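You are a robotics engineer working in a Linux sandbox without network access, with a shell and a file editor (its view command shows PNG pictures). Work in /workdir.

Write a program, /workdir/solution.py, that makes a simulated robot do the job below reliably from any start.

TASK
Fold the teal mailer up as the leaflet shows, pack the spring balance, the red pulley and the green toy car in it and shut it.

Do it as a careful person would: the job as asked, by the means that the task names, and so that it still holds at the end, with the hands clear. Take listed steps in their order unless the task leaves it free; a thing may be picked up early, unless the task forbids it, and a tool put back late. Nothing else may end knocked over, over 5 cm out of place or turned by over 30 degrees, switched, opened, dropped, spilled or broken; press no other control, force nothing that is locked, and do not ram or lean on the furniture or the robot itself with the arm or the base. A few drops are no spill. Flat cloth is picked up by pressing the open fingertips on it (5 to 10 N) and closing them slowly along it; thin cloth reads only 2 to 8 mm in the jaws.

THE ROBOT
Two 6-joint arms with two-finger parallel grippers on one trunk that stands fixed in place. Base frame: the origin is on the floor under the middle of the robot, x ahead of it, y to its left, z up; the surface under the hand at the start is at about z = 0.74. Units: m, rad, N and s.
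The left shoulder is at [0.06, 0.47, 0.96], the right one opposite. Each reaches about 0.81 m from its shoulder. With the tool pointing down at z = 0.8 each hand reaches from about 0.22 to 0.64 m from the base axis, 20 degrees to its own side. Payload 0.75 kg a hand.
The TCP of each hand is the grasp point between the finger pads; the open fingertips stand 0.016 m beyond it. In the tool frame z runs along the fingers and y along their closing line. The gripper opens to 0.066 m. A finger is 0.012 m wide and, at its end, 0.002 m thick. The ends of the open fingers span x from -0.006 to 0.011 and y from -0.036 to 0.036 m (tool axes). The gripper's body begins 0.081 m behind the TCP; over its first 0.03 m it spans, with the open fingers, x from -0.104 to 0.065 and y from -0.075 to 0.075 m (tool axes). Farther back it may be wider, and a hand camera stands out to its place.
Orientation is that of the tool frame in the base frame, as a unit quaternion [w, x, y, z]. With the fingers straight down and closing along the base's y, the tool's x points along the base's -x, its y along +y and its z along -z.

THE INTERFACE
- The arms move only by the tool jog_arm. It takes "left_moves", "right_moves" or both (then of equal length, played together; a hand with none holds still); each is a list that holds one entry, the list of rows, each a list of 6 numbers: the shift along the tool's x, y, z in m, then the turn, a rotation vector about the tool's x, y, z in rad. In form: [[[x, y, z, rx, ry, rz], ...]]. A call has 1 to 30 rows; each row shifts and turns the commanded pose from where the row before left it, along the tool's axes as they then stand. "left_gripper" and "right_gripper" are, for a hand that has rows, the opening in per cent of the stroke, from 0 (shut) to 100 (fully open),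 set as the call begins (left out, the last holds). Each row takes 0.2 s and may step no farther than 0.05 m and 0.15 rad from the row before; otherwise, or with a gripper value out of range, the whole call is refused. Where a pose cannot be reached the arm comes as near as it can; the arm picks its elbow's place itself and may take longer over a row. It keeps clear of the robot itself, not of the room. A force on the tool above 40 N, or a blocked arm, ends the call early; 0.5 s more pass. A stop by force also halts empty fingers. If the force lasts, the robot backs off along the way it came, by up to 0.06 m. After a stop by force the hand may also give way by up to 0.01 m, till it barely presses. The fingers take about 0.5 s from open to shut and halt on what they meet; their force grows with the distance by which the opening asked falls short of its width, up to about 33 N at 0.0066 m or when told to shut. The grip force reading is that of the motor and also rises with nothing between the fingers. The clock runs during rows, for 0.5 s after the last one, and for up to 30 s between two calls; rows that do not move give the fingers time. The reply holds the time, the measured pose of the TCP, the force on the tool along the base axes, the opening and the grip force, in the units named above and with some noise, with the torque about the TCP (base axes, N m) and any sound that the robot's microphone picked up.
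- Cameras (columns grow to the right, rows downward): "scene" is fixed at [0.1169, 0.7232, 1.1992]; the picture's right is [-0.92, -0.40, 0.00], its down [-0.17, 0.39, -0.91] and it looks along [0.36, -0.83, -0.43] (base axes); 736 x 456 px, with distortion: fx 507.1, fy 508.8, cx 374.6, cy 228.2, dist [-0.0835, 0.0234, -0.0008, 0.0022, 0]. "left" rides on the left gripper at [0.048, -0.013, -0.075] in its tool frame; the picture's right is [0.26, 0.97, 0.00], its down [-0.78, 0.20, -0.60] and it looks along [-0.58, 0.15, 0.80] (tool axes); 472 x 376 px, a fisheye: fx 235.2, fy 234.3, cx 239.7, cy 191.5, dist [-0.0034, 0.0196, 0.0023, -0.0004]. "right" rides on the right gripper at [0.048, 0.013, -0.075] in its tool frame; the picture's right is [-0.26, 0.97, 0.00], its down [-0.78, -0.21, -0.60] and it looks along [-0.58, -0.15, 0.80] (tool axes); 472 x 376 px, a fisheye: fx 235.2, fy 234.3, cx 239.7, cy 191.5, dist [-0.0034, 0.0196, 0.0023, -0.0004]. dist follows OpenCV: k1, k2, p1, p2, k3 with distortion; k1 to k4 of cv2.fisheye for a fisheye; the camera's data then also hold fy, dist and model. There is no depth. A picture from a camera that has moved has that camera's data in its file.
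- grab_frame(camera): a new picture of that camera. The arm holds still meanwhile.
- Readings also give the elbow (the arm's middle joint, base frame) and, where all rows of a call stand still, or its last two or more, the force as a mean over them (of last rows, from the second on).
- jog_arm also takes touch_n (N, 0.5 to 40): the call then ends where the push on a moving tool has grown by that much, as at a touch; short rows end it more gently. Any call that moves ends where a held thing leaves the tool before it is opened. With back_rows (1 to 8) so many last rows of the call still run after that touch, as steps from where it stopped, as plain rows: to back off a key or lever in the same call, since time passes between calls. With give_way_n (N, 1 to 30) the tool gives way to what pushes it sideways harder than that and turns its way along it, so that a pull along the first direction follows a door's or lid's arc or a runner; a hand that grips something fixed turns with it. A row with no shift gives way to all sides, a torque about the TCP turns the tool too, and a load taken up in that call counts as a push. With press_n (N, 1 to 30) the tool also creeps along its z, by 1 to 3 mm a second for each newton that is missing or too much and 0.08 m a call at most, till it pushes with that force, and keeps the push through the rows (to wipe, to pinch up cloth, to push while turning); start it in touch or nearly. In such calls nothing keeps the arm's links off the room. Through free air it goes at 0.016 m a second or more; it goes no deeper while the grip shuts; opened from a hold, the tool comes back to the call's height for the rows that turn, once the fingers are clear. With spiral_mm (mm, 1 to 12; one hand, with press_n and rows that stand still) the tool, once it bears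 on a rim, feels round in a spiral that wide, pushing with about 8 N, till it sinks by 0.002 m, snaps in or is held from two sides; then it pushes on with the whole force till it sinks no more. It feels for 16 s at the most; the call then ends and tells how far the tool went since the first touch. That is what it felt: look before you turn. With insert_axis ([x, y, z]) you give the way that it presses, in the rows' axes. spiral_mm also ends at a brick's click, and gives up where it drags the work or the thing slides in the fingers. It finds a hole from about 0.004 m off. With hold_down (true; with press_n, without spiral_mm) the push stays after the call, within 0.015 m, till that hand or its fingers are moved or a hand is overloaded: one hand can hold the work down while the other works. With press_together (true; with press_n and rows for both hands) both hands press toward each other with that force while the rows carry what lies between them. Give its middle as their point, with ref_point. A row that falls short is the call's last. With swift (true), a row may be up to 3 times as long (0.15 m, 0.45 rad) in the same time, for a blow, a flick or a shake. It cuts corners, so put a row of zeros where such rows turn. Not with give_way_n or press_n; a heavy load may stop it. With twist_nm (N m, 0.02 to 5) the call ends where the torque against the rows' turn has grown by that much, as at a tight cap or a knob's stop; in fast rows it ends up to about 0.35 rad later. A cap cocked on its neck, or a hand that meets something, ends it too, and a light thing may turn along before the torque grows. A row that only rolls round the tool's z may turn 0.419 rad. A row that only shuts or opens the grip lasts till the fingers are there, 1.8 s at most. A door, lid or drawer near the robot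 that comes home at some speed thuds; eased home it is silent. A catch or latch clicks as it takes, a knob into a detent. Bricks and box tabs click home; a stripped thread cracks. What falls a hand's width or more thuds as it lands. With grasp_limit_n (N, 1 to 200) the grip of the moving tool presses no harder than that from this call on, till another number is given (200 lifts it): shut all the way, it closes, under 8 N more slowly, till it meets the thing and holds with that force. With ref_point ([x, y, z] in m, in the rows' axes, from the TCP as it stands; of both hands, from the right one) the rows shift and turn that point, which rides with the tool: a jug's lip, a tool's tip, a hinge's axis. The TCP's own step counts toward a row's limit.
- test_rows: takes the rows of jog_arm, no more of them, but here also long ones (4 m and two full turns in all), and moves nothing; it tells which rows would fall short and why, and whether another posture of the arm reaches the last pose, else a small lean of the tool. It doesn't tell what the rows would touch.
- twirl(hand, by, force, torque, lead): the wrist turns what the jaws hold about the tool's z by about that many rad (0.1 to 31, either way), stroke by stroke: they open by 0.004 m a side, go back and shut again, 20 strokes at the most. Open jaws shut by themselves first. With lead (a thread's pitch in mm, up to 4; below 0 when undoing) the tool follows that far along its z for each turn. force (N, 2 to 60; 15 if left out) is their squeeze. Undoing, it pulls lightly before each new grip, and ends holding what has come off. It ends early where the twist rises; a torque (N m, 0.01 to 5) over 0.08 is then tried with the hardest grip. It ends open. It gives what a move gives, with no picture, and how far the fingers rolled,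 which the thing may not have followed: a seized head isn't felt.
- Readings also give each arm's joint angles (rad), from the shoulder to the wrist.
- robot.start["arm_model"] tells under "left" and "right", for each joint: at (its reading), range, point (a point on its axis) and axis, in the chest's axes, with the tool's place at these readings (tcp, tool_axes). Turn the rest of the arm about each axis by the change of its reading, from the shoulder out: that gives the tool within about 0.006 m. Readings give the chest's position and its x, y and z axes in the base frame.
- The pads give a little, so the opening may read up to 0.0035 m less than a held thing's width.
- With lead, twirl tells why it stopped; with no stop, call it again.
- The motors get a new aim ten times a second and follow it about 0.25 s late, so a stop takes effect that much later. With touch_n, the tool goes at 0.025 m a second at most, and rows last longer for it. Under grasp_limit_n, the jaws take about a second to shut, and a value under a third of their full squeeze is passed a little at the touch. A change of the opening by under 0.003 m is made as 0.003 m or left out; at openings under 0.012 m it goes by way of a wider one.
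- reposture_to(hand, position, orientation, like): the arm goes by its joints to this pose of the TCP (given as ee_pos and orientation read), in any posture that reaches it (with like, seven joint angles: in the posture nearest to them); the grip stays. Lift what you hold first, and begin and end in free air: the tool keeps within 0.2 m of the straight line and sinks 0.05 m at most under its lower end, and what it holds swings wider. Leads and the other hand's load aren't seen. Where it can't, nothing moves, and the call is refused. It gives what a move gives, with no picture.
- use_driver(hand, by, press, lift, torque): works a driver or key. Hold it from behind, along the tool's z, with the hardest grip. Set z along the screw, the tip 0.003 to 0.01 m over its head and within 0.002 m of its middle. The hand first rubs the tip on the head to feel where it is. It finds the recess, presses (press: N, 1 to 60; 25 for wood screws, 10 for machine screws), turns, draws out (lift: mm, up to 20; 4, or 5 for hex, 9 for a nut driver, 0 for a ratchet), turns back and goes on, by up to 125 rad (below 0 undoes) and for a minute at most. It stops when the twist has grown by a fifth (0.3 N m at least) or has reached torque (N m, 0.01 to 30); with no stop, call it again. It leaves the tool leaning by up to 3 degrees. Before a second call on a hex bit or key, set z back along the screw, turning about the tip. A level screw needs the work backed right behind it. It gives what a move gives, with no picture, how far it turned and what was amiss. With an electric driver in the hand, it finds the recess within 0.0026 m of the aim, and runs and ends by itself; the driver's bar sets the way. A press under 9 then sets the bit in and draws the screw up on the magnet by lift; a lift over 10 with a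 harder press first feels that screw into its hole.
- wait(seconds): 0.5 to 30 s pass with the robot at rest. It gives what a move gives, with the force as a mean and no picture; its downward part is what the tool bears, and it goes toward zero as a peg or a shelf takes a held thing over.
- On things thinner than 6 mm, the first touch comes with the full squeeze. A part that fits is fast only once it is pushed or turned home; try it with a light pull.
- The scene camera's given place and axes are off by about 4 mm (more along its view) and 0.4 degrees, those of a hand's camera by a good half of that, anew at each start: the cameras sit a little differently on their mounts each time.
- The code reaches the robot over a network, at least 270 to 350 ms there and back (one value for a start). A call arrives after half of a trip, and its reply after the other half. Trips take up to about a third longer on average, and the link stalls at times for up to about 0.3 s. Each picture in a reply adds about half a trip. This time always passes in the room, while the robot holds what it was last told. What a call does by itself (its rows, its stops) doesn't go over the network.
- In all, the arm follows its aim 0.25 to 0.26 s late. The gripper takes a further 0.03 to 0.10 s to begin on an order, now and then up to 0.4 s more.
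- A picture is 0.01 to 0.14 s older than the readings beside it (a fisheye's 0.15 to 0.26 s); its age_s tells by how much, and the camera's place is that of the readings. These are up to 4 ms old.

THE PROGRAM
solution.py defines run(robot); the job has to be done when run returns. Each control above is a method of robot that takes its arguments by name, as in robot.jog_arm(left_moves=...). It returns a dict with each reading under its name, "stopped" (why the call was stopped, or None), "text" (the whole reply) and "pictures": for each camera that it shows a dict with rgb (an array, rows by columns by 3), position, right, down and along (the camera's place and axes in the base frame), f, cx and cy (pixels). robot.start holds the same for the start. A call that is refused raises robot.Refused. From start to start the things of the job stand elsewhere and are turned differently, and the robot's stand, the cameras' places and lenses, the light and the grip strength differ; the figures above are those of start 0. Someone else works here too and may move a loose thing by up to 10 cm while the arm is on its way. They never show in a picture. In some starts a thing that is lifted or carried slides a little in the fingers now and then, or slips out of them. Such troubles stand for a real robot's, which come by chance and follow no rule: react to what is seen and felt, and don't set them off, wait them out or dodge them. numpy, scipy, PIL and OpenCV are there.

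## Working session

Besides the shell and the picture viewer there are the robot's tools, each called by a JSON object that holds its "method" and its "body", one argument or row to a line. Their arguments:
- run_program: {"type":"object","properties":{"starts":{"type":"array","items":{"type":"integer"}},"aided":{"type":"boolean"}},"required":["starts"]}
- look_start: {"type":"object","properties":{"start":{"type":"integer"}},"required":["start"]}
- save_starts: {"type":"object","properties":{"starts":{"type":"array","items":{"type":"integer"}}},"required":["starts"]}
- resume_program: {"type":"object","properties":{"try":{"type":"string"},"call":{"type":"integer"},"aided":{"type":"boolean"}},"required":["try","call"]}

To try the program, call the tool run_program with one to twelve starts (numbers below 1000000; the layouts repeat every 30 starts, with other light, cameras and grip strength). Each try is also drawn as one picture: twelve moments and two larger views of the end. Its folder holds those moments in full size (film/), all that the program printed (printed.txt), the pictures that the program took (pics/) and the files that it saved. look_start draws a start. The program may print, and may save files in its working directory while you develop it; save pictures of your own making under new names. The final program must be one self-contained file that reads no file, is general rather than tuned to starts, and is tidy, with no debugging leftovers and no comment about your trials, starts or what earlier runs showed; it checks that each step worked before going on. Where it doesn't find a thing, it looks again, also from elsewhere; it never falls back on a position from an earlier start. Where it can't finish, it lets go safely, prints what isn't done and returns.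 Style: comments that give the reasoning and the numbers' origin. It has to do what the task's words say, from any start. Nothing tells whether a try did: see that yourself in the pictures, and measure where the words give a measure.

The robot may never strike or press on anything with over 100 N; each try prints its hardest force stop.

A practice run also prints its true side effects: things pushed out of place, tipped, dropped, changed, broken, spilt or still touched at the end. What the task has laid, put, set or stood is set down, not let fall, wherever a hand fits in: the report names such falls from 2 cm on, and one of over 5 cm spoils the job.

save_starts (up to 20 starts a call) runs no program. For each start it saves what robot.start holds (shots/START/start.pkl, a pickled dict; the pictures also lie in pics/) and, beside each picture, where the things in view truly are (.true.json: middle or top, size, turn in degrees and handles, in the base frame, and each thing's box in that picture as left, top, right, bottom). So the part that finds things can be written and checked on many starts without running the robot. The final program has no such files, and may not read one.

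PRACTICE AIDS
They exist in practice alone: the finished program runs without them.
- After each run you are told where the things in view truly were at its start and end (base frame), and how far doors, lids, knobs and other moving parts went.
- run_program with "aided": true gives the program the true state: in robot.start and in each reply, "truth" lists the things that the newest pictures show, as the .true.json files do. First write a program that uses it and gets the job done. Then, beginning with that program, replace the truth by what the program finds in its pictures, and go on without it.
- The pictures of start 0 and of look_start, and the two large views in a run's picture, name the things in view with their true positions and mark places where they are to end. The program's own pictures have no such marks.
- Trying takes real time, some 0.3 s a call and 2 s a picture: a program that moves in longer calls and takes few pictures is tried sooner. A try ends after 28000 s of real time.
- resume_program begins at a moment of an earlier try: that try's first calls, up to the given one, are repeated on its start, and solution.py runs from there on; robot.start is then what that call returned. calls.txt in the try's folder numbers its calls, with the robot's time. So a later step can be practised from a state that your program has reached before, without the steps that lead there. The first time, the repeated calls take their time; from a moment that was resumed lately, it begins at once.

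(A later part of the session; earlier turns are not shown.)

```bash
cd /workdir && cat dev/ex.py dev/plan.py
```

```text
MIR=np.diag([1.,-1,1,1])
MID=A(.0025,0,TIP)
OTHER={'left':'right','right':'left'}
def cs(a): return np.cos(np.radians(a)),np.sin(np.radians(a))
def aim(az,el,x=(0,0,-1)): return toolR(-(Rz(az)@Ry(-el)@A(1,0,0)),x)
def Q(R,p,at=MID): return T_(R,A(*p)/1e3-R@A(*at))
def off(T,u=0,v=0,z=0): return T_(p=A(u,v,z)/1e3)@T
def own(h,T): return T if h=='left' else MIR@T@MIR
def steps(a,b,d): return np.linspace(a,b,int(abs(a-b)/d)+2)[1:]
class Hand:
    """one hand, addressed in the mailer's frame and mirrored for the right one"""
    def __init__(s,g,h): s.g=g; s.h=h; s.a=g.arm[h]; s.s=-SIGN[h]; s.n='L' if h=='left' else 'R'
    def world(s,T): return s.g.M@own(s.h,T)
    def local(s,T): return own(s.h,inv(s.g.M)@T)
    def goal(s): return s.local(s.a.goal)
    def point(s,at): s.a.at=A(*at)*[1,s.s,1]
    def pos(s): return app(inv(s.g.M)@s.a.true(),s.a.at)*[1e3,1e3*s.s,1e3]
    def force(s): return s.g.M[:3,:3].T@s.a.force*[1,s.s,1]
    def go(s,T=None,push=None,gap=None,tag='_',**kw):
        Ts=[s.a.goal] if T is None else [s.world(t) for t in(T if isinstance(T,list) else [T])]
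        if gap is not None: kw[s.h+'_gripper']=float(np.clip(gap/.66,0,100))
        if push is not None: kw['push']={s.h:s.g.M[:3,:3]@(A(*push)*[1,s.s,1])}
        ok=s.g.move(**{s.h:Ts},tag=tag,**kw)
        if not ok and getattr(s.g,'held',None) and s.g.held[0]!=s.h:
            Hand(s.g,s.g.held[0]).bear(s.g.held[1])
        if not ok: ok=s.g.move(**{s.h:Ts[-1]},tag=tag+' again',**kw)
        return ok
    def travel(s,T,gap=None,loaded=False,**kw):
        s.a.push=np.zeros(3); way=route(s.g,s.h,s.world(T),s.a.gap if gap is None else gap/1e3,loaded)
        return s.go([s.local(W) for W in way],gap=gap,step=.045,turn=.14,free=True,**kw)
    def settle(s): s.g.settle(s.h)
    def error(s): return s.pos()-app(inv(s.g.M)@s.a.goal,s.a.at)*[1e3,1e3*s.s,1e3]
    def load(s): return s.g.M[:3,:3].T@s.a.push*[1,s.s,1]
    def touch(s,T,above=3.5):
        """lowers the hand in steps of about 4 N onto a surface expected at pose T; returns how far above T it was met"""
        J=jacobian(s.h,s.a.q,s.a.at)[:,2]; d=np.clip(4e3*(J*J/STIFF).sum(),1,3)
        s.go(off(T,z=above+d),step=.004); limit=max(s.force()[2]+4,6.5)
        for dz in np.arange(above,-4-3*d,-d):
            s.go(off(T,z=dz))
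            if s.force()[2]>limit: break
        else: raise Setback('nothing under the fingertips')
        dz+=s.error()[2]; s.g.say('touch',s.h,round(d,1),round(dz,1),round(s.force()[2])); s.a.goal=s.a.true(); return dz
    def bear(s,F):
        s.a.push=np.zeros(3); s.go(push=(0,0,-F),rows=3,still=1); missing=F+2-s.force()[2]
        if missing>4: s.go(push=(0,0,-F-min(missing,F/2)),rows=2,still=1)
        s.g.note('bear',[s.h])
    def by(s,u=0,v=0,z=0,**kw): return s.go(off(s.goal(),u,v,z),**kw)
    def hold(s,T,F,high):
        s.travel(off(T,0,high*.3,high),0); s.go(off(T,z=10),free=True); s.settle(); s.touch(T,2.5); s.bear(F); s.g.held=(s.h,F)
    def unhold(s,up=80):
        s.g.held=None; s.go(push=(0,0,0),rows=2); s.by(z=7,rows=2)
        if s.g.hold=='hold_ridge': s.go(gap=12,still=2)
        T=s.goal(); s.go(off(T,*(T[:3,2]*up/T[2,2])))
HOLD_R=aim(100,58,(0,0,1))
def hold_base(H,F=15):
    v=np.interp(H.g.M[1,3],(.09,.2),(15,58)) if H.h=='right' and H.g.ang['bearR']<20 else 15
    at=A(-.004,0,TIP); H.point(at); H.hold(Q(HOLD_R,(-16,v,3),at),F,90)
def hold_flap(H): at=A(.009,0,TIP); H.point(at); H.hold(Q(aim(90,60,(0,0,-1)),(0,160,3),at),15,70)
def pad(v,z,u=0,tilt=15,x=-1,finger=1,gap=66,lean=0):
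    """the tip of the outer (1) or inner (-1) finger at (u,v,z), the jaws closing along v"""
    return Q(aim(90,90-tilt,(x,0,0))@Ry(lean*x),A(u,v,z)-finger*gap/2*A(0,cs(tilt)[0],-cs(tilt)[1]))
def lift_edge(H,u,v0,r,top=36,tilt=15,F=8,anchor=(0,-150),x=-1,dwell=0):
    H.point(A(.0025,-.033*x,TIP)); d=unit(A(anchor[0]-u,anchor[1]-v0-r,0))*F
    z0=0; pt=lambda rr,th=0,dz=0:pad(v0+rr*cs(th)[0],z0+dz+rr*cs(th)[1],u,tilt,x)
    H.travel(pt(r+5,0,60),66)
    for out in(5,10):
        H.go(pt(r+out,0,10),free=True); H.settle(); dz=H.touch(pt(r+out),4)
        if dz<3.4: break
    H.a.floor=dz-.5; z0=dz+.3
    for _ in range(3):
        H.go(pt(r-1),rows=3,still=1,push=d+(0,0,-1),tag='side')
        if H.pos()[1]<v0+r+2.5 or H.force()[2]<10: break
        z0+=.7
    v0+=np.clip(H.pos()[1]-v0-r,-6,3)
    H.go(pt(r,0,6),rows=4,push=d,tag='up')
    H.go([pt(r,t) for t in steps(np.degrees(6/r),top,np.degrees(3/r))],push=d*.7+(0,0,-1.5),tag='arc')
    if dwell: H.g.call('wait',seconds=dwell); H.go(tag='dwelt')
    H.go(pt(r+2,top),rows=2,push=(0,0,0)); H.go(pt(r+20,top*.6),tag='off')
    return pt
def ear_pose(w,th,el,r=36,d=10):
    """pinch on the left ear of wall w (+1 back) at wall angle th; the ear bends into the tool's plane"""
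    z=aim(90,el)[:,2]; wall='back' if w>0 else 'front'; n='bearL' if w>0 else 'fearL'
    zw=frames({wall:th})[wall][:3,:3].T@z; a=np.degrees(np.arctan2(-zw[2],-zw[1]))
    F=frames({wall:th,n:a})[n]; y=F[:3,2]; R=np.array([np.cross(y,z),y,z]).T
    if (R[:,0]@F[:3,0]>0)!=(w>0): R=R*[-1,-1,1]
    return Q(R,app(F,A(w*(54+r),85+d,1.5)/1e3)*1e3)
def wall_path(w,a,b): return [ear_pose(w,t,np.interp(t,(0,50,130),(42,35,35))) for t in steps(a,b,4)]
def lift_ear(H,w,F=8): lift_edge(H,78*w,85,49,F=F)
def raise_wall(H,w):
    H.point(MID); th=H.g.ang['back' if w>0 else 'front']
    if th<12:
        th=0; T=off(ear_pose(w,0,42,33,28),z=1+H.a.floor); H.travel(off(T,0,30,35),45); H.go(off(T,0,30,0),free=True); H.settle()
        H.go(T,step=.006,tag='scoop'); H.go(gap=10,still=2); H.go(off(ear_pose(w,0,42),z=H.a.floor),step=.006,tag='deep')
    else: T=wall_path(w,th,th)[-1]; H.travel(back_off(T,70),45); H.go(T,step=.012,free=True); H.settle()
    H.go(gap=0,still=2,tag='pinch')
    if H.a.gap<.001: raise Setback('no ear')
    for a,b,F in((0,40,2.5),(40,90,2.5),(90,143,2)):
        if b>th: H.go(wall_path(w,max(a,th),b),push=(-F*w,0,0),tag='raise%d'%b)
    H.g.call('wait',seconds=30); H.go(tag='dwelt')
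    H.go(wall_path(w,143,90),push=(0,0,0)); H.go(gap=53,still=2); H.by(v=60,tag='out')
def ear_push(w,a,th=80,d=36,r=24,gap=7):
    wall='back' if w>0 else 'front'; n='bearL' if w>0 else 'fearL'
    p=app(frames({wall:th,n:a})[n],A(w*(54+r),85+d,1.5-gap)/1e3)*1e3
    az=np.interp(a,(0,90,170),(75,90,105) if w>0 else (80,80,70))
    up=np.interp(a,(-20,45),(6,0))
    return Q(aim(az,37+up)@Rz(-90) if w>0 else aim(az,40+up)@Rz(-135),p)
def fold_ear(H,w,top=175,th=82,dwell=3):
    H.point(MID); E=lambda a:ear_push(w,a,th,r=np.interp(a,(20,70,130),(33,25,13)))
    T=off(ear_push(w,-20,H.g.ang['back' if w>0 else 'front'],r=33),11 if w>0 else -17); H.travel(off(T,0,40,30),0); H.go(T,free=True); H.settle()
    for a,b in((-10,90),(90,140),(140,top)): H.go([E(t) for t in steps(a,b,9)],tag='ear%d'%b)
    if dwell: H.g.call('wait',seconds=dwell); H.go(tag='dwelt')
    H.go([E(t) for t in steps(top,75,10)]); H.by(0,60,50,tag='earback')
def right_walls(H):
    H.point(MID); F=lambda u,z=48:jaw(62,z,72,0,0,u,14); B=lambda u,v=104,z=128:jaw(v,z,38,0,0,u,0)
    H.travel(F(-98,85),0); H.go(F(-98),free=True); H.settle(); H.go(F(-59),step=.008,still=2,tag='front up'); H.go(F(-90),step=.008,tag='let'); H.go(F(-90,90))
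    u=84+128*np.tan(np.radians(90-H.g.ang['back'])); H.travel(B(u,155,150)); H.go(B(u),free=True); H.settle(); H.go(B(51),step=.008,still=2,tag='back up'); H.go(B(98),step=.008,tag='let'); H.go(B(98,160,150))
def jaw(v,z,ang,gap,finger,u=-9,lean=None):
    """tip of the outer (1) or inner (-1) finger at (v,z); the tool rises at ang from the outward horizontal"""
    return pad(v,z,u,90-ang,-1,finger,gap,np.interp(ang,(45,80),(0,21)) if lean is None else lean)
def on_outer(t,r,out=0): return A(88.2,1.5)+r*A(*cs(t))+out*A(*cs(t-90))
def on_inner(t,total,s=41):
    """point on the inner wall's outside, s from its crease; the top crease takes the first 92 degrees"""
    top=min(total-10,92); return on_outer(t,59.1)+6.8*A(*cs(t+top))+s*A(*cs(t+total))+1.5*A(*cs(t+total-90))
HUB=jaw(200,150,60,0,0,-10,0)
def ridge(z,u=-8,v=82.5): return Q(aim(180,76,(0,1,0)),(u,v,z))
def press_ridge(H,Fs=(8,12,16,20,25,30)):
    H.point(MID); H.travel(ridge(100),0); H.go(ridge(72),free=True); H.settle(); H.go(ridge(63),step=.004,tag='near')
    for F in Fs: H.go(push=(0,0,-F),rows=2,still=1,tag='press%d'%F)
    H.go(push=(0,0,0),rows=2); H.by(z=50,tag='up')
def on_flap(t,top,inner,s,out=1.5): return on_outer(t,59.1)+6.8*A(*cs(t+top))+s*A(*cs(t+top+inner))+out*A(*cs(t+top+inner-90))
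def lift_flap(H,F=8): lift_edge(H,-20,151,61,top=38,tilt=15,F=F,anchor=(0,0),dwell=3)
def raise_side2(H):
    H.point(MID); J=lambda p,el:jaw(*p,el,56,1)
    H.travel(J((222,40),58),56); z=4.5+H.a.floor; H.go(J((217,z),58),free=True); H.settle(); H.go(tag='down')
    H.go([J((202,z),54),J((172,z+4),50)],step=.008,tag='under')
    for t,el in((25,48),(50,48),(70,50),(90,52)): H.go(J(on_flap(t,3,15,15),el),step=.008,tag='raise')
    for top,el in((20,52),(40,54),(60,56),(80,58),(95,60)): H.go(J(on_flap(91,top,15,15),el),step=.005,tag='top')
    H.g.call('wait',seconds=5); H.go(tag='dwelt')
    H.go([J(on_flap(t,top,15,15),56) for t,top in((88,60),(65,45),(40,40))],step=.008,tag='back'); H.by(v=25,tag='off')
def roll_side2(H):
    H.point(MID); P=lambda t,total,ang,gap,dv=0,dz=0:jaw(*on_inner(t,total)+(dv,dz),ang,gap,-1)
    H.travel(P(45,57,62,56,55,0),56); H.go(P(45,57,62,56,12),free=True)
    for a in((50,60,65),(70,72,70),(83,85,72),(85,105,74)): H.go(P(*a,56),step=.006,tag='ell')
    for a in((87,120,77,52),(89,135,82,42),(90,150,87,33)): H.go(P(*a),gap=a[3],rows=3,push=(0,0,-3),tag='roll')
    z=H.pos()[2]; H.go(jaw(79,z,90,0,0),push=(0,0,0),gap=22,rows=3,tag='level'); H.go(jaw(84.5,z,90,0,0),push=(0,0,2),gap=0,rows=3,still=2,tag='home')
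    if H.a.gap>.011: H.go(push=(0,0,7),rows=2,still=2,tag='lift')
    if H.a.gap>.011: raise Setback('stall')
    H.go(gap=24,still=1,push=(0,0,0)); H.go(jaw(84.5,38,90,24,0)); H.go(gap=0,still=5,grasp_limit_n=10,tag='light')
    H.go(jaw(84.5,28,90,24,0),push=(0,0,-18),rows=3,still=1,tag='drag')
    H.go(push=(0,0,0),rows=2); H.go(gap=36,still=2,grasp_limit_n=200); H.by(z=75,tag='away')
BOX=dict(front=88,back=88,**{n+s:90 for n in('fear','bear','outer','top','inner') for s in 'LR'})
def hold_pose(z=46,u=-20): return jaw(84.8,z,90,0,0,u,34)
def hold_wall(H,F=5):
    H.point(MID); H.travel(off(hold_pose(),-20,0,55),36); H.go(hold_pose(),free=True,tag='at'); H.settle(); H.go(gap=0,still=3,tag='pinch'); H.go(push=(0,0,-F),rows=2,still=1,tag='hold'); H.g.held=(H.h,F)
def let_wall(H): H.g.held=None; H.go(push=(0,0,0),rows=2); H.go(gap=36,still=2); H.by(-20,0,60)
def tuck_pose(t,lid=0,s=24,dep=12,skew=25):
    F=frames(dict(BOX,lid=lid,tuck=t))['tuck']; z=-F[:3,:3]@A(cs(skew)[1],cs(skew)[0],0)
    return Q(toolR(z,F[:3,0]),app(F,A(217.7+s,72-dep,1.5)/1e3)*1e3)
def back_off(T,d): return T@T_(p=(0,0,-d/1e3))
def fold_tuck(H,top=125,dwell=10):
    t0=H.g.ang['tuck']; H.point(MID); H.travel(back_off(tuck_pose(t0),60),50); H.go(tuck_pose(t0),free=True); H.settle(); H.go(gap=0,still=3,tag='pinch')
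    if H.a.gap<.001: raise Setback('no tuck')
    H.go([tuck_pose(t) for t in steps(t0,top,6)],tag='tuck')
    H.go([tuck_pose(t) for t in steps(top,top*.55-3,7)],tag='back'); H.go(gap=30,still=2); H.go(back_off(H.goal(),60),tag='out')
def wing_pose(w,el=58,a=65,d=39):
    F=frames(dict(BOX,wingL=w))['wingL']; z=-F[:3,:3]@A(cs(el)[1],cs(el)[0],0)
    return Q(toolR(z,-F[:3,0]),app(F,A(113+a,76.7+d,1.5)/1e3)*1e3)
def beside(u,v,z=118): return Q(aim(90,20,(0,0,-1)),(u,v,z))
def fold_wing(H,top=80):
    w0=H.g.ang['wing'+H.n]; H.point(MID); H.travel(back_off(wing_pose(w0),50),50); H.go(wing_pose(w0),free=True); H.settle(); H.go(gap=0,still=3,tag='pinch')
    if H.a.gap<.001: raise Setback('no wing')
    H.go([wing_pose(t) for t in steps(w0,top,6)],tag='wing')
    H.g.call('wait',seconds=10); H.go([wing_pose(t) for t in steps(top,45,7)],tag='back'); H.go(gap=30,still=2); H.go(back_off(H.goal(),45),tag='out')
def crease_wing(H,dwell=30):
    H.point(MID); H.travel(beside(54,160),44); H.go(beside(54,125),free=True); H.settle()
    for u,v in((54,103),(49,90),(47,76),(49,61),(52,48)): H.go(beside(u,v),step=.006,tag='in')
    H.go(beside(52,48),gap=30,rows=3,tag='shut'); H.go(beside(52,48),gap=18,rows=3,still=2,tag='flat')
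    H.g.call('wait',seconds=dwell); H.go(tag='dwelt'); H.go(beside(45,55),gap=46,rows=3,still=1,tag='open'); H.go(beside(45,135),tag='off')
def ridge_hold(z): return jaw(84,z,54,0,0,-5,0)
def hold_ridge(H,F=10): H.point(MID); H.hold(ridge_hold(64),F,40)
def lid_points(L,t,a=72,s=28):
    F=frames(dict(back=90,lid=L,tuck=t)); return app(F['lid'],A(113+a,0,0)/1e3)*1e3,app(F['tuck'],A(217.7+s,0,0)/1e3)*1e3
def lid_jaw(p,beta,gap,v=12,lean=5):
    """the rear fingertip at p; the tool's top leans to the front by beta"""
    R=Ry(-beta)@aim(90,90-lean,(0,1,0)); return Q(R,p+A(0,v,0)-gap/2*(Ry(-beta)@A(1,0,0)))
def on_lid(L,a,out): return app(frames(dict(back=90,lid=L))['lid'],A(113+a,0,-out)/1e3)*1e3
def back_pose(L,gap=0,v=-5): return Q(aim(163,np.interp(L,(-60,0),(55,40)),(0,0,-1)),on_lid(L,82,-5-gap)+(0,v,0))
def lean_lid(H,top=-68):
    H.point(MID); H.travel(back_off(back_pose(0,25),50),0); H.go(back_pose(0,25),free=True)
    for a,b in((10,-25),(-25,-50),(-50,top)): H.go([back_pose(L) for L in steps(a,b,5)],push=(1,0,-.5),tag='lean%d'%b)
    H.go([back_pose(L) for L in steps(top,-25,8)],push=(0,0,0),tag='back'); H.go(back_off(H.goal(),70),tag='off')
def swing_pose(L,gap=0,v=-20): return Q(aim(90,65,(0,1,0)),(on_lid(L,88,4) if L>0 else on_lid(L,106,0)+(9,0,-17))+(gap,v,0))
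def swing_lid(H,top=50):
    L0=H.g.ang['lid']-7; H.point(MID); H.travel(off(swing_pose(L0,20),0,30,65),0); H.go(swing_pose(L0,20),free=True)
    for a,b in((L0,0),(0,30),(30,top)): H.go([swing_pose(L) for L in steps(a,b,5)],push=(-1,0,-1),tag='lid%d'%b)
    H.go([swing_pose(L) for L in steps(top,0,8)],push=(0,0,0),tag='back'); H.by(15,20,60,tag='off')
def fork(L,t,beta,extra=0,s=30,v=-5):
    """front fingertip on the tuck, rear one on the lid's back (extra behind it)"""
    q=lid_points(L,t,s=s)[1]; e=A(cs(beta)[0],0,cs(beta)[1]); p=on_lid(L,0,0); n=on_lid(L,0,1)-p
    gap=(p-q)@n/(e@n)+extra; return lid_jaw(q+e*gap,beta,gap,v=v,lean=12),gap
def tuck_in(H,t=117):
    L0,t0=H.g.ang['lid'],H.g.ang['tuck']; H.point(MID); B=lambda L:np.interp(L,(-20,10,70),(-10,5,28))
    T,gap=fork(L0,t0,B(L0),12); H.travel(back_off(T,50),gap); H.go(back_off(T,6),free=True); H.settle()
    for k,ex in((75,9),(95,7),(107,4),(t,0)): T,gap=fork(L0,k,B(L0),ex); H.go(T,gap=gap,push=(0,0,-2),rows=3,tag='fork%d'%k)
    for L in(*steps(L0,52,12),58,64,70): T,gap=fork(L,t,B(L)); H.go(T,gap=gap,push=(-.5,0,-2),rows=3,tag='in%d'%L)
    H.go(lid_jaw(lid_points(72,0)[0],10,56,v=0),gap=56,push=(0,0,-1),rows=3,tag='open'); release(H.g); to_look(Hand(H.g,OTHER[H.h]))
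    for L,b in((78,0),(84,-8),(90,-12)): H.go(lid_jaw(lid_points(L,0)[0],b,56,v=0),rows=2,tag='lid%d'%L)
    for F in(3,6,10): H.go(push=(0,0,-F),rows=2,still=1)
    H.g.call('wait',seconds=30); H.go(push=(0,0,0),rows=2,tag='pressed'); H.by(z=12,step=.003); H.by(z=60,step=.01)
from scipy.spatial import cKDTree
def prism(a,b):
    """points on the edges between two rectangles (x0,x1,y0,y1,depth behind the fingertips), tool frame"""
    p,q=([(r[i],r[j],16-r[4]) for i,j in((0,2),(1,2),(1,3),(0,3))] for r in(a,b))
    pairs=list(zip(p,q))+[(c[i-1],c[i]) for c in(p,q) for i in range(4)]
    return np.unique(np.vstack([np.linspace(s,e,int(np.linalg.norm(A(*s)-e)/16)+2) for s,e in pairs]).round(),axis=0)/1e3
FINGER=np.vstack([prism((-3,8,0,2,0),(-24,27,5,25,60)),prism((-24,27,5,25,60),(-20,20,6,26,92))])
BODY=np.vstack([prism((-22,22,-76,76,92),(-22,22,-76,76,122)),prism((22,65,-25,25,91),(22,65,-25,25,111)),prism((-102,-60,-22,22,112),(-114,-40,-22,22,160)),prism((-36,30,-22,22,122),(-35,35,-35,35,235))])
LOAD=prism((-65,65,-15,15,-8),(-65,65,-15,15,16))
BOUNDS={n:(A(*np.min(p[3],0),0)/1e3,A(*np.max(p[3],0),TH)/1e3) for n,p in PANELS.items()}
def shell(h,q,gap,loaded=False):
    T,elbow,wrist=fk(h,q,True); f=FINGER+(0,gap/2,0); fore=np.linspace(wrist,elbow,8)
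    return np.vstack([app(T,np.vstack([f,f*(1,-1,1),BODY]+[LOAD]*loaded))]+[fore+d for d in np.r_[np.eye(3),-np.eye(3)]*.035])
def outside(P,lo,hi): return np.linalg.norm(np.maximum(np.maximum(lo-P,P-hi),0),axis=-1)
def obstacles(g,h):
    """boxes (frame, low corner, high corner) and the other arm"""
    I=np.eye(4); boxes=[(I,A(-9,-9,-9),A(9,9,TABLE)),(I,A(-9,-9,0),A(.175,9,.835)),(I,A(.61,-.1,0),A(9,9,.98))]
    boxes+=[(inv(g.M@F),*BOUNDS[n]) for n,F in frames(g.ang).items()]
    if g.board is not None: boxes.append((inv(g.board),A(-.11,-.08,-.03),A(.11,.08,.03)))
    o=g.arm[OTHER[h]]; return boxes,cKDTree(shell(o.h,ik(o.h,o.goal),o.gap))
def clearance(room,P):
    boxes,other=room; d=other.query(P,distance_upper_bound=.06)[0]-.02
    for T,lo,hi in boxes: d=np.minimum(d,outside(app(T,P),lo,hi))
    return d.min(-1)
MARGIN=.022
def route(g,h,T,gap,loaded=False):
    """joint-space way to T, bent through up to two via poses where the straight one passes too near something"""
    a=g.arm[h]; room=obstacles(g,h); ends=[a.goal,T]; q0,q1=(ik(h,E) for E in ends)
    if q1 is None: raise Setback('out of reach')
    def way(via):
        qs=[q0]+[q for q in via if q is not None]+[q1]
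        return np.array([p+(q-p)*t for p,q in zip(qs,qs[1:]) for t in steps(0,1,1/(max(abs((q-p)*(4,4,3,1.5,2,1)))/.1+1e-6))])
    def cost(via):
        qs=way(via); d=clearance(room,np.array([shell(h,q,gap,loaded) for q in qs]))
        return (np.maximum(1-d/MARGIN,0)**3).sum()+.015*len(qs),d
    via=[None,None]; best,d=cost(via); least=min(MARGIN,d[-1],clearance(room,shell(h,q0,gap,loaded)))-.003
    for i in(1,0,1):
        if d.min()>least: break
        for du,dv,dz in itertools.product((0,-.04),(0,.06,.13,.2),(0,.05,.12)):
            q=ik(h,T_(p=g.M[:3,:3]@A(du,-SIGN[h]*dv,dz))@ends[i])
            if q is None or(q<QLO+.05).any() or(q>QHI-.05).any() or q[2]<.35: continue
            trial=[q if j==i else v for j,v in enumerate(via)]; c,e=cost(trial)
            if c<best: via,best,d=trial,c,e
    if d.min()<least-.002: g.say('tight route',h,round(d.min()*1e3),round(least*1e3))
    return [fk(h,q) for q in way(via)]
```

```bash
cd /workdir && cat dev/job.py dev/dbg.py dev/mk.py dev/e2.py dev/fake.py dev/o.sh dev/p.sh dev/env.py
```

```text
WORK=(.345,.07)
LOOK=Q(aim(90,68,(0,0,-1)),(15,140,230))
def look_at(h,p,d,el=80,az=190):
    """tool pose whose camera has p in the middle of its clear view from distance d"""
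    R=aim(az,el,(0,0,-1))@Ry(15); return T_(R,A(*p)+Rz(az)@Ry(-el)@A(d,0,0)-R@A(.048,0,-.075))
def see_board(g,R):
    p=A(.44,-.26)
    for _ in range(3):
        R.travel(R.local(look_at('right',(*p,TABLE+BOARD),.32)),66); c=g.look('right','board'); o=find_board(c,g.cam_pose(c))
        if o is None: continue
        p,yaw,l,w=rectangle(o.astype(np.float32)); g.board=T_(rotv([0,0,yaw]),(*p,TABLE+BOARD))
        if abs(l-220)<12 and abs(w-160)<12: break
    g.say('board',g.board[:2,3]*1e3,round(l),round(w))
def clear_y(g,zones):
    y=WORK[1]
    for inset,u0,u1,v in zones:
        c=A((1,1,0),(1,-1,0),(-1,-1,0),(-1,1,0))*A(110-inset,80-inset,0)/1e3
        P=app(g.board,np.vstack([np.linspace(c[i-1],c[i],60) for i in range(4)])); u=(P[:,0]-WORK[0])*1e3; k=(u>u0)&(u<u1)
        if k.any(): y=max(y,P[k,1].max()+v/1e3)
    return y
FLAT_ZONES=((0,-65,20,253),(0,-65,100,233),(0,-120,220,150),(25,-65,30,275),(25,-95,150,262))
RAISED_ZONES=((0,-70,70,122),(25,-70,70,145))
def offset(g,W):
    d=inv(W)@g.M; return np.linalg.norm(d[:2,3]),abs(np.degrees(yaw_of(d)))
def haul(g,hands,F):
    """add sideways push until the pressed fingertips have got where they were sent"""
    for _ in range(4):
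        lag={h:(app(g.arm[h].goal,g.arm[h].at)-app(g.arm[h].true(),g.arm[h].at))*(1e3,1e3,0) for h in hands}
        if max(map(np.linalg.norm,lag.values()))<3: break
        g.move(**{h:g.arm[h].goal for h in hands},push={h:g.arm[h].push+np.clip(.3*lag[h],-2,2) for h in hands},rows=2,still=1,tag='haul')
def drag(H,W,F=5):
    g=H.g; d=W[:3,3]-g.M[:3,3]; H.go(push=(0,0,-F),rows=2)
    H.go(H.local(T_(p=d)@H.a.goal),push=(g.M[:3,:3].T@unit(d))*[1,H.s,1]*.33*F+(0,0,-F),step=.008,still=1,tag='drag'); haul(g,[H.h],F); g.M=T_(p=d)@g.M; release(g)
SPOTS=((0,180),(0,125),(35,60),(85,108),(165,60))
def turn_blank(g,W,spots=SPOTS,F=5):
    at=A(.009,0,TIP); spot={}; R={h:own(h,T_(aim(90,65)))[:3,:3] for h in HANDS}
    for h in HANDS:
        g.arm[h].at=at; ps=[A(u,-SIGN[h]*v,3)/1e3 for u,v in spots]
        spot[h]=next((p for p in ps if min(app(M,p)[0] for M in(g.M,W))>.275),ps[-1])
    pose=lambda M,z=0:{h:Q(R[h],app(M,spot[h])*1e3+(0,0,z),at) for h in HANDS}
    for h,T in pose(g.M,70).items(): H=Hand(g,h); H.travel(H.local(T),0)
    g.move(**pose(g.M,10),free=True,tag='_'); g.settle(*HANDS)
    for h,T in pose(g.M).items(): H=Hand(g,h); H.touch(H.local(T),2.5); R[h]=H.a.goal[:3,:3]; spot[h]=app(inv(g.M)@H.a.goal,at); H.bear(F)
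    way=[pose(between(g.M,W,t)) for t in steps(0,1,.2)]; d={h:app(W,spot[h])-app(g.M,spot[h]) for h in HANDS}
    g.move(**{h:[w[h] for w in way] for h in HANDS},push={h:d[h]/(np.linalg.norm(d[h])+.004)*.33*F+(0,0,-F) for h in HANDS},step=.008,still=2,tag='drag'); haul(g,HANDS,F); g.M=W
    g.move(**pose(W),push={h:(0,0,-F) for h in HANDS},tag='_'); g.move(**pose(W,8),push={h:(0,0,0) for h in HANDS},rows=3,tag='_'); g.move(**pose(W,60),free=True,tag='_')
def reachable(H,T,elbow=.45): q=ik(H.h,H.world(T)); return q is not None and q[2]>elbow
def to_look(H):
    T=next((T for v in range(0,200,10) for T in[off(LOOK,v=v)] if reachable(H,T)),LOOK); d=dist(H.goal(),T)[0]
    if d>.012: H.travel(T,66 if d<.03 or H.a.grip>50 else H.a.grip*.66)
    if H.a.grip<100: H.go(gap=66,still=1)
def flat_views(g,hands):
    for H in hands: to_look(H)
    for cam in [H.h for H in hands]+['scene']: add_view(g,g.look(cam,'cal'))
def prepare(g,L,R):
    for cam in('left','scene','right'): add_view(g,g.picture(g.r.start,cam))
    for h in HANDS: g.anchor(h,park(g,h))
    for h in HANDS: survey(g,h,FAR,g.M); g.move(**{h:park(g,h)},free=True,step=.045,turn=.14,tag='_')
    see_board(g,R); y=min(clear_y(g,FLAT_ZONES),.21); g.work=T_(Rz(np.interp(y,(.16,.21),(0,-3))),(WORK[0],y,TABLE)); g.say('work',g.work[:2,3]*1e3,'misfit',g.misfit)
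    g.move(right=park(g,'right'),free=True,step=.045,turn=.14,tag='_')
    for h in HANDS: survey(g,h,NEAR,g.work); g.move(**{h:park(g,h)},free=True,step=.045,turn=.14,tag='_')
    for _ in range(4):
        d,a=offset(g,g.work); g.say('off',round(d*1e3),round(a,1))
        if d<.008 and a<3.5: break
        try: turn_blank(g,g.work)
        except Setback as e: g.say('setback',e); recover(g)
        g.epochs.append(g.M); flat_views(g,[L,R])
    if len(g.epochs)==1: flat_views(g,(L,R))
    g.say('misfit',g.misfit,'dq',np.r_[L.a.dq,R.a.dq]*1e3)
def release(g):
    if g.held: H=Hand(g,g.held[0]); (let_wall if g.hold=='hold_wall' else Hand.unhold)(H)
def recover(g):
    """after a stop: open, draw back along the fingers, and let go of the box"""
    for h in HANDS:
        H=Hand(g,h); H.a.push=np.zeros(3); H.a.goal=H.a.true()
        if(g.held and g.held[0]==h) or H.pos()[2]>200: continue
        try: H.go(off(H.goal(),z=2),gap=min(H.a.gap*1e3+25,66) if H.a.grip<50 and H.a.gap>.001 else None,still=2); H.go(off(back_off(H.goal(),45),z=10),step=.012,tag='retreat')
        except Setback as e: g.say('setback in retreat',e)
    release(g)
def observe(g,tag='',other=None,**expect):
    hands=[Hand(g,h) for h in HANDS if not(g.held and g.held[0]==h)]
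    for H in hands: to_look(H)
    views=[View(c,g.cam_pose(c)) for c in(g.look(cam,'_') for cam in[H.h for H in hands]+['scene'])]
    M,ang,good,n=fit_box(views,g.M,g.ang,expect,other); log_obs(g,views,tag,expect,M,ang,good,n)
    g.M,g.ang=M,dict(ang,**g.fixed)
def take_hold(g,H,hold):
    if g.held and(g.held[0],g.hold)==(H.h,hold.__name__): return
    if g.held: release(g); observe(g,'released')
    g.hold=hold.__name__; hold(H); observe(g,'held')
def work(g,what,done,action,holder,last=False,tries=3,**expect):
    for attempt in range(tries):
        if done(g.ang): return
        try:
            take_hold(g,*holder); action(attempt)
            if last: release(g)
        except Setback as e: g.say('setback',what,e); recover(g)
        observe(g,what,**expect)
    if not done(g.ang): raise Stuck(what)
def height(ang,panel,u,v): return app(frames(ang)[panel],A(u,v,0)/1e3)[2]*1e3
def walls(g,L,R):
    g.fixed={}; holder=(R,hold_flap)
    for w,wall,ear in((1,'back','bearL'),(-1,'front','fearL')):
        def act(attempt):
            if attempt and g.ang[wall]<12: g.ang[ear]=0
            work(g,'lift '+ear,lambda a:a[wall]>=12 or a[ear]>8,lambda i:lift_ear(L,w,8+i),holder,tries=5,**{ear:16}); take_hold(g,*holder); raise_wall(L,w)
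        work(g,wall,lambda a:a[wall]>72,act,holder,last=w<0,**{wall:84,ear:-6})
def ears(g,L,R):
    for H,O,order in((L,R,(-1,1)),(R,L,(1,-1))):
        for w in order:
            ear=('bear' if w>0 else 'fear')+H.n
            work(g,ear,lambda a:a[ear]>76,lambda i:fold_ear(H,w,150,84,20),(O,hold_base),last=H is L and w>0,**{ear:87,'back' if w>0 else 'front':77})
def upright(g,H,O): work(g,'upright',lambda a:min(a['front'],a['back'])>81,lambda i:right_walls(H),(O,hold_base),front=83,back=83)
def side(g,H,O):
    o,t,n=(p+H.n for p in('outer','top','inner')); holder=(O,hold_base)
    def lift_and_raise(attempt):
        if attempt and g.ang[o]<8: g.ang.update({o:0,t:0,n:0})
        work(g,'lift '+n,lambda a:height(a,n,0,212*H.s)>8,lambda i:lift_flap(H,8+i),holder,tries=5,**{n:13}); take_hold(g,*holder); raise_side2(H)
    upright(g,H,O); work(g,'raise '+o,lambda a:a[o]>28 and a[t]+a[n]>38,lift_and_raise,holder,**{o:42,t:44,n:13})
    W=T_(p=(WORK[0],clear_y(g,RAISED_ZONES),TABLE))
    if H.h=='right': work(g,'drag',lambda a:offset(g,W)[0]<.025,lambda i:drag(O,W),holder)
    take_hold(g,*holder); upright(g,H,O); snapshot(g,'raised'+H.n); clicks=g.clicks
    def roll(attempt): roll_side2(H); press_ridge(H,(10,16,22))
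    work(g,'roll '+o,lambda a:a[o]>82,roll,holder,last=True,tries=1,other={o:52,t:48,n:60},**{o:90,t:90,n:90,'fear'+H.n:90,'bear'+H.n:90,'front':88,'back':88})
    g.fixed.update({p+H.n:90 for p in('outer','top','inner','fear','bear')}); g.ang.update(g.fixed); g.say('clicks',g.clicks-clicks)
    work(g,'tabs '+o,lambda a:g.clicks>clicks,lambda i:press_ridge(H,(16,22,28)),holder,last=True,tries=2)
def sideR(g,L,R): side(g,R,L)
def sideL(g,L,R): side(g,L,R)
def flaps(g,L,R):
    work(g,'tuck',lambda a:a['tuck']>42,lambda i:fold_tuck(L,110),(R,hold_wall),tuck=54)
    for H,O in((L,R),(R,L)):
        wing='wing'+H.n
        work(g,wing,lambda a:a[wing]>32,lambda i:fold_wing(H),(O,hold_wall),**{wing:44})
        work(g,'crease '+wing,lambda a:a[wing]>83,lambda i:crease_wing(H),(O,hold_wall),last=True,**{wing:92})
    snapshot(g,'wings')
    work(g,'lean',lambda a:a['lid']<-18,lambda i:lean_lid(L),(R,hold_ridge),last=True,lid=-28,tuck=42)
PLACES={CAR:(0,4,22,-26,20),PULLEY:(-17,18,26,42,20),BALANCE:(0,12,-11,0,0)}
def pack(g,H,name,P):
    """P: item frame, origin at its foot"""
    along,lean,u,v,tilt=PLACES[name]; width=GOODS[name][0][1]; best=None
    for turn in(180,) if name==PULLEY else(0,180):
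      for flip in(0,180):
        G=Q(Ry(lean)@np.diag([1.,-1,-1])@Rz(flip),(-along,0,6)); D=g.M@T_(Ry(-tilt)@Rz(-90),A(u,v,5+width/2*cs(tilt)[1])/1e3); Ts=P@T_(Rz(turn))@G,D@G
        qs=[ik(H.h,T) for T in Ts]
        if any(q is None for q in qs): continue
        m=max(abs(q[5]) for q in qs)
        if best is None or m<best[0]: best=(m,*Ts)
    _,a,b=best; a,b=H.local(a),H.local(b); H.point(MID)
    H.travel(off(a,z=70),width+26); H.go(off(a,z=25),free=True); H.settle(); g.look(H.h,'hover'); H.go(a,step=.008,free=True,tag='at'); H.go(gap=0,still=4,tag='grip')
    H.by(z=25,step=.01); H.by(z=40,tag='lifted'); g.look(H.h,'lifted'); up=lambda d:off(b,-d*cs(tilt)[1],0,d*cs(tilt)[0]); top=up(80); gate=off(top,-12,200-app(top,MID)[1]*1e3,0)
    H.travel(gate,loaded=True); H.go([off(top,-12),top],free=True,tag='over'); g.look(H.h,'over'); H.go(up(25),step=.012,free=True); H.settle(); H.go(b,step=.006,still=1,tag='down')
    H.go(gap=width+8,still=3,tag='open'); H.go(top,step=.012); g.look(H.h,'in'); H.go([off(top,-12),gate],free=True)
def goods(g,L,R):
    for name in GOODS:
        L.travel(off(LOOK,0,120,0)); p=g.board[:3,3]
        for d in(.28,.2):
            R.travel(R.local(look_at('right',p,d)),66); c=g.look('right','goods'); miss,P=find_good(c,g.cam_pose(c),name,TABLE+BOARD); p=P[:3,3]
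        pack(g,R,name,P); observe(g,name)
def shut(g,L,R):
    work(g,'swing',lambda a:a['lid']>0,lambda i:swing_lid(L),(R,hold_ridge),lid=13,tuck=50)
    work(g,'shut',lambda a:a['lid']>85,lambda i:tuck_in(L),(R,hold_ridge),tries=1,lid=90,tuck=90)
STAGES=[prepare,walls,ears,sideR,sideL,flaps,goods,shut]
import sys,base64,zlib,traceback
np.set_printoptions(suppress=True,linewidth=200,precision=1)
SHORT={'front wall':'front','back wall':'back','lid':'lid','tuck flap':'tuck','left front ear':'fearL','right front ear':'fearR','left back ear':'bearL','right back ear':'bearR','left outer wall':'outerL','right outer wall':'outerR','left wall top':'topL','right wall top':'topR','left inner wall':'innerL','right inner wall':'innerR','left lid wing':'wingL','right lid wing':'wingR'}
OUT=[]
def truth_ang(tr): return {SHORT.get(t['name'][12:],t['name'][12:]):t['now'] for t in tr or [] if t['name'].startswith('teal mailer ') and 'now' in t}
def truth_str(tr):
    if not tr: return ''
    m=[t for t in tr if t['name']=='teal mailer']
    return (('M%s y%s t%s '%(m[0]['centre'],m[0]['yaw']+90,m[0]['tilt'])).replace('0.','.') if m else '')+' '.join('%s:%.0f'%(k,v) for k,v in sorted(truth_ang(tr).items()) if abs(v)>=2)
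def _say(s,*a): OUT.append('%d '%s.n+' '.join(str(x) for x in a))
def _note(s,tag,G):
    s.log.append(dict(n=s.n,tag=tag,hands=list(G),truth=s.last.get('truth'),clock=s.last['clock'],M=s.M,arms={h:dict(q=a.q,cmd=a.cmd,goal=a.goal,true=a.true(),gap=a.gap,force=a.force,side=a.side.copy(),edge=a.edge.copy()) for h,a in s.arm.items()}))
    if tag[:1]!='_':
        Mi=inv(s.M) if s.M is not None else np.eye(4)
        s.say(tag,*['%s at%s e%s F%s g%.1f'%(h[0],app(Mi@s.arm[h].true(),s.arm[h].at)*1e3,Mi[:3,:3]@(app(s.arm[h].true(),s.arm[h].at)-app(s.arm[h].goal,s.arm[h].at))*1e3,np.round(Mi[:3,:3]@s.arm[h].force).astype(int),s.arm[h].gap*1e3) for h in G],truth_str(s.last.get('truth')) if VERB else '')
def _pic(s,c,r,tag):
    s.log.append(dict(n=s.n,tag=tag,pic=c,truth=r.get('truth'),T=s.cam_pose(c),M=s.M,ang=dict(s.ang)))
    if tag not in('cal','_') and r.get('truth'): s.say('pic',c['name'],tag,truth_str(r.get('truth')))
Rig.say=_say;Rig.note=_note;Rig.pic=_pic
VERB=False
FAKE={h+k:v for h in HANDS for k,v in(('_ee_pos',[.3,0,1]),('_orientation',[0,0,1,0]),('_joint angles',[1]*7),('_finger_gap',0),('_force',[0,0,0]))}
STATES={}
def snapshot(g,name):
    d={k:v for k,v in g.__dict__.items() if k not in('r','log','last','arm')}; d['arm']={h:dict(a.__dict__) for h,a in g.arm.items()}
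    STATES[name]=pickle.dumps(d); g.say('== state',name)
def restore(robot):
    g=Rig.__new__(Rig); d=pickle.loads(zlib.decompress(base64.b64decode(STATE))); arms=d.pop('arm'); g.__dict__.update(d); g.r=robot; g.log=[]; g.last=dict(robot.start,clock=0); g.arm={}
    for h in arms: a=Arm(h,robot.start if h+'_ee_pos' in robot.start else FAKE); a.__dict__.update(arms[h]); g.arm[h]=a
    return g
def true_M(truth):
    T={t['name']:t for t in truth}; m=T['teal mailer']; return T_(Rz(m['yaw']+90),(*m['centre'][:2],.74))
def run(robot):
    g=restore(robot) if STATE else Rig(robot)
    try: main(g)
    except Exception: OUT.append('Error '+' < '.join(f.name+':%d'%f.lineno for f in traceback.extract_tb(sys.exc_info()[2])[::-1][:5])+' '+traceback.format_exc().strip().split('\n')[-1]); print(OUT[-1][-200:])
    pickle.dump(dict(log=g.log,states=STATES),open('log.pkl','wb')); open('out.txt','w').write('\n'.join(OUT)+'\n')
def truth_M(tr):
    T={t['name']:t for t in tr}; a=[(0,0)]; b=[T['teal mailer']['centre'][:2]]; y=[]
    for n,p,ax in(('front wall',(-54,0),90),('back wall',(54,0),-90),('left outer wall',(0,88.2),0),('right outer wall',(0,-88.2),180)):
        t=T.get('teal mailer '+n)
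        if t: a.append(p); b.append(t['pivot'][:2]); y.append((np.degrees(np.arctan2(t['axis'][1],t['axis'][0]))-ax+180)%360-180)
    R=Rz(np.mean(y+[T['teal mailer']['yaw']+90])); return T_(R,[*(np.mean(b,0)-R[:2,:2]@np.mean(a,0)/1e3),.74])
def merged(g,n):
    T={}
    for r in g.log[-n:]:
        for t in r.get('truth') or []: T[t['name']]=t
    return list(T.values())
def log_obs(g,views,tag,expect,M,ang,good,n):
    tr=merged(g,len(views)); d=log6(inv(g.M)@M); out='OBS %s %d/%d moved %.0f %.0f %.1f'%(tag,good,n,d[3]*1e3,d[4]*1e3,np.degrees(d[2])); Mt=None; A_=truth_ang(tr)
    if any(t['name']=='teal mailer' for t in tr):
        Mt=g.D@truth_M(tr); e=log6(inv(Mt)@M)
        if np.hypot(*e[3:5])>.002 or abs(e[2])>.015: out+=' ERR %.1f %.1f %.1f'%(e[3]*1e3,e[4]*1e3,np.degrees(e[2]))
    g.log.append(dict(n=g.n,tag=tag,obs=len(views),M0=g.M,Mt=Mt,ang0=dict(g.ang),expect=expect,angt=A_,truth=tr))
    g.say(out,*['%s:%.0f/%.0f'%(k,ang[k],A_.get(k,-99)) for k in ang if k in expect or(k in A_ and abs(dict(ang,**g.fixed)[k]-A_[k])>5)])
def stages(g,first=0,last=99):
    L,R=Hand(g,'left'),Hand(g,'right')
    for f in STAGES[first:last]:
        f(g,L,R)
        if f is prepare and merged(g,3): g.D=g.M@inv(true_M2(merged(g,3))); g.say('D',log6(inv(g.M)@g.D@g.M)*1e3)
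        snapshot(g,f.__name__)
def true_M2(truth):
    T={t['name']:t for t in truth}; m=T['teal mailer']; a=[];b=[]
    flat={'front wall':(-83.5,0),'back wall':(83.5,0),'left outer wall':(0,117.8),'right outer wall':(0,-117.8),'lid':(165.4,0),'left inner wall':(0,183.1),'right inner wall':(0,-183.1),'left front ear':(-82.1,108.7),'right front ear':(-82.1,-108.7),'left back ear':(82.1,108.7),'right back ear':(82.1,-108.7),'left wall top':(0,150.7),'right wall top':(0,-150.7)}
    for n,p in flat.items():
        if 'teal mailer '+n in T: a.append(A(*p)/1e3); b.append(T['teal mailer '+n]['centre'][:2])
    a=np.array(a+[(0,0)]);b=np.array(b+[m['centre'][:2]]); ca,cb=a.mean(0),b.mean(0); u,v=a-ca,b-cb
    yaw=np.arctan2((u[:,0]*v[:,1]-u[:,1]*v[:,0]).sum(),(u*v).sum()); R=rotv([0,0,yaw])
    return T_(R,[*(cb-R[:2,:2]@ca),.74])
#!/usr/bin/env python3
# usage: mk.py exp.py [run_dir state_name]
import sys,pickle,zlib,base64,glob,os
os.chdir('/workdir/dev')
parts=open('parts.txt').read().split()
src=''.join(open(f).read() for f in parts+['dbg.py',sys.argv[1]])
st=None
if len(sys.argv)>2:
    d=glob.glob('/workdir/runs/%s*'%sys.argv[2])[0]
    raw=pickle.load(open(d+'/log.pkl','rb'))['states'][sys.argv[3]]; st=base64.b64encode(zlib.compress(raw)).decode()
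    print('resume',os.path.basename(d),'call',pickle.loads(raw)['n'])
open('/workdir/solution.py','w').write(src+'\nSTATE=%r\n'%st); compile(src,'s','exec')
VERB=True
def main(g): stages(g,0,99)
import sys,glob,os
src=''.join(open('/workdir/dev/'+f).read() for f in open('/workdir/dev/parts.txt').read().split()+['dbg.py']); exec(src)
class Fake:
    class Refused(Exception): pass
    def __init__(s): s.T={h:T_(DOWN,(.35,-SIGN[h]*.3,1.)) for h in HANDS}; s.gap={h:.066 for h in HANDS}; s.t=0; s.start=s.reply()
    def reply(s):
        r=dict(clock=s.t,stopped=None,text='heard: click')
        for h in HANDS: r.update({h+'_ee_pos':s.T[h][:3,3],h+'_orientation':R2q(s.T[h][:3,:3]),h+'_joint angles':[1]*7,h+'_finger_gap':s.gap[h],h+'_force':[0,0,0]})
        return r
    def jog_arm(s,**kw):
        for h in HANDS:
            for row in kw.get(h+'_moves',[[]])[0]:
                s.T[h]=s.T[h]@T_(rotv(row[3:]),row[:3]); q=ik(h,s.T[h]); s.t+=.2
                if q is None or (q<QLO).any() or (q>QHI).any(): OUT.append('LIMIT %s %s'%(h,q))
            if h+'_gripper' in kw: s.gap[h]=max(kw[h+'_gripper']*.00066,GAP[0])
        s.t+=.9; return s.reply()
    def wait(s,seconds): s.t+=seconds; return s.reply()
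GAP=[.002]
def observe(g,tag='',other=None,**expect):
    for h in HANDS:
        if not(g.held and g.held[0]==h): to_look(Hand(g,h))
    g.ang.update(expect); g.say('OBS',tag,round(g.r.t))
Hand.touch=lambda s,T,above=0:(s.go(T),1)[1]
Hand.bear=lambda s,F:None
Arm.plan=lambda s,Ts,comp=True,push=None:list(Ts)
Rig.look=lambda s,*a:None
Rig.cam_pose=lambda s,c:None
y=float(sys.argv[1]); g=Rig(Fake()); g.M=T_(Rz(float(sys.argv[2])),(float(sys.argv[3]) if len(sys.argv)>3 else .345,y,.74)); g.board=T_(Rz(37),(.4,min(y-.36,-.2),.762))
def find_good(c,C,name,foot): return 0,g.board@T_(Rz(90),(dict(zip(GOODS,(.07,-.07,0)))[name],0,0))
if os.environ.get('FINE'):
    c=open('/workdir/dev/chk.py').read(); exec(c[c.index('def hexa'):]); move0=Rig.move; import inspect
    def move(s,left=None,right=None,**kw):
        for h,T in(('left',left),('right',right)):
            if T is None or not kw.get('free'): continue
            who=[f.function for f in inspect.stack()[1:5] if f.function not in('go','move')]
            if who[0] in('travel','settle'): continue
            T=[s.arm[h].goal]+(T if isinstance(T,list) else [T]); Ts=[inv(s.M)@between(a,b,t) for a,b in zip(T,T[1:]) for t in np.linspace(0,1,6)]; o=s.arm[OTHER[h]]
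            check(h[0]+' '+'<'.join(who[:2]),h,Ts,s.ang,s.arm[h].gap*1e3,Ms=((*s.M[:2,3],np.degrees(yaw_of(s.M))),),lim=8,other=(inv(s.M)@o.goal,o.gap*1e3))
        return move0(s,left,right,**kw)
    Rig.move=move
t=time.time()
try: stages(g,1,99)
except Exception: traceback.print_exc()
last=''
for o in OUT:
    if 'OBS' in o: last=o
    elif any(k in o for k in('tight','LIMIT','setback')): print(last,'|',o[:80]); last=last
print(g.n,g.r.t,time.time()-t)
#!/bin/bash
# o.sh RUN [grep pattern] : out.txt of all tries of a run
cd /workdir; r=${1:-$(ls runs | tail -1 | cut -c1-3)}
for d in runs/${r}*; do echo $d; sed 's/M\[[^]]*\] y[-0-9.]* t0//;s/bear/b/g;s/fear/f/g;s/inner/i/g;s/outer/o/g;s/top\([LR]\)/t\1/g;s/wing/w/g;s/front:/F:/;s/back:/B:/;s/  */ /g;s/\[ /[/g' $d/out.txt | grep -E "${2:-.}" | cut -c1-${W:-170}; done
#!/bin/bash
# p.sh N cols scale [pattern] : montage of the last N pictures of the last run
cd /workdir; d=$(ls -d runs/${RUN}* | tail -1); python3 dev/mont.py dev/z.png $2 $3 $(ls $d/pics/*$4*.png | tail -$1)
import sys,os,glob
for f in open('/workdir/dev/parts.txt').read().split(): exec(open('/workdir/dev/'+f).read())
np.set_printoptions(suppress=True,linewidth=200,precision=3)
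def plots(series,out='/workdir/dev/z.png',cols=3,w=500,h=300):
    ims=[]
    for title,sets in series:
        im=np.full((h,w,3),255,np.uint8); X=np.concatenate([np.asarray(s[0],float) for s in sets]); Y=np.concatenate([np.asarray(s[1],float) for s in sets])
        x0,x1,y0,y1=X.min(),X.max()+1e-9,Y.min(),Y.max()+1e-9
        f=lambda x,y:(int(45+(x-x0)/(x1-x0)*(w-55)),int(h-20-(y-y0)/(y1-y0)*(h-40)))
        for t in np.linspace(0,1,5):
            y=y0+t*(y1-y0); cv2.line(im,f(x0,y),f(x1,y),(220,220,220)); cv2.putText(im,'%.3g'%y,(0,f(x0,y)[1]+4),0,.4,(0,0,0))
            x=x0+t*(x1-x0); cv2.putText(im,'%.3g'%x,(f(x,y0)[0]-20,h-4),0,.4,(0,0,0))
        for k,s in enumerate(sets):
            col=[(0,0,255),(255,0,0),(0,160,0),(0,0,0),(255,0,255),(0,160,220)][k%6]
            for x,y in zip(s[0],s[1]): cv2.circle(im,f(x,y),2,col,-1)
        cv2.putText(im,title,(50,14),0,.5,(0,0,0)); ims.append(im)
    while len(ims)%cols: ims.append(np.full((h,w,3),255,np.uint8))
    cv2.imwrite(out,np.vstack([np.hstack(ims[i:i+cols]) for i in range(0,len(ims),cols)]))
def axes(h,q):
    s=SIGN[h]; T,e,w=fk(h,q,True); R=rotv([0,0,s*q[0]]); y=R[:,1]; f=unit(w-e)
    return np.array([[0,0,s],y,y,s*f,rotv(s*f*q[3])@y,s*T[:3,2]]),np.array([shoulder(h),shoulder(h),e,w,w,w]),T,e,w
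def levers(h,q):
    ax,pt,T,e,w=axes(h,q); g=A(0,0,-1)
    pts=[(e,1),(w,2),(w+T[:3,2]*.1,5)]
    return np.array([[np.dot(np.cross(p-pt[j],g),ax[j]) if j<=m else 0 for p,m in pts]+[np.dot(np.cross(T[:3,0],g),ax[j])] for j in range(6)])
def true_M(truth):
    T={t['name']:t for t in truth}; m=T['teal mailer']; a=[];b=[]
    flat={'front wall':(-83.5,0),'back wall':(83.5,0),'left outer wall':(0,117.8),'right outer wall':(0,-117.8),'lid':(165.4,0),'left inner wall':(0,183.1),'right inner wall':(0,-183.1),'left front ear':(-82.1,108.7),'right front ear':(-82.1,-108.7),'left back ear':(82.1,108.7),'right back ear':(82.1,-108.7),'left wall top':(0,150.7),'right wall top':(0,-150.7)}
    for n,p in flat.items():
        if 'teal mailer '+n in T: a.append(A(*p)/1e3); b.append(T['teal mailer '+n]['centre'][:2])
    a=np.array(a+[(0,0)]);b=np.array(b+[m['centre'][:2]]); ca,cb=a.mean(0),b.mean(0); u,v=a-ca,b-cb
    yaw=np.arctan2((u[:,0]*v[:,1]-u[:,1]*v[:,0]).sum(),(u*v).sum()); R=rotv([0,0,yaw])
    return T_(R,[*(cb-R[:2,:2]@ca),.74])
def load(run): return pickle.load(open(glob.glob('/workdir/runs/%s*'%run)[0]+'/log.pkl','rb'))['log']
```

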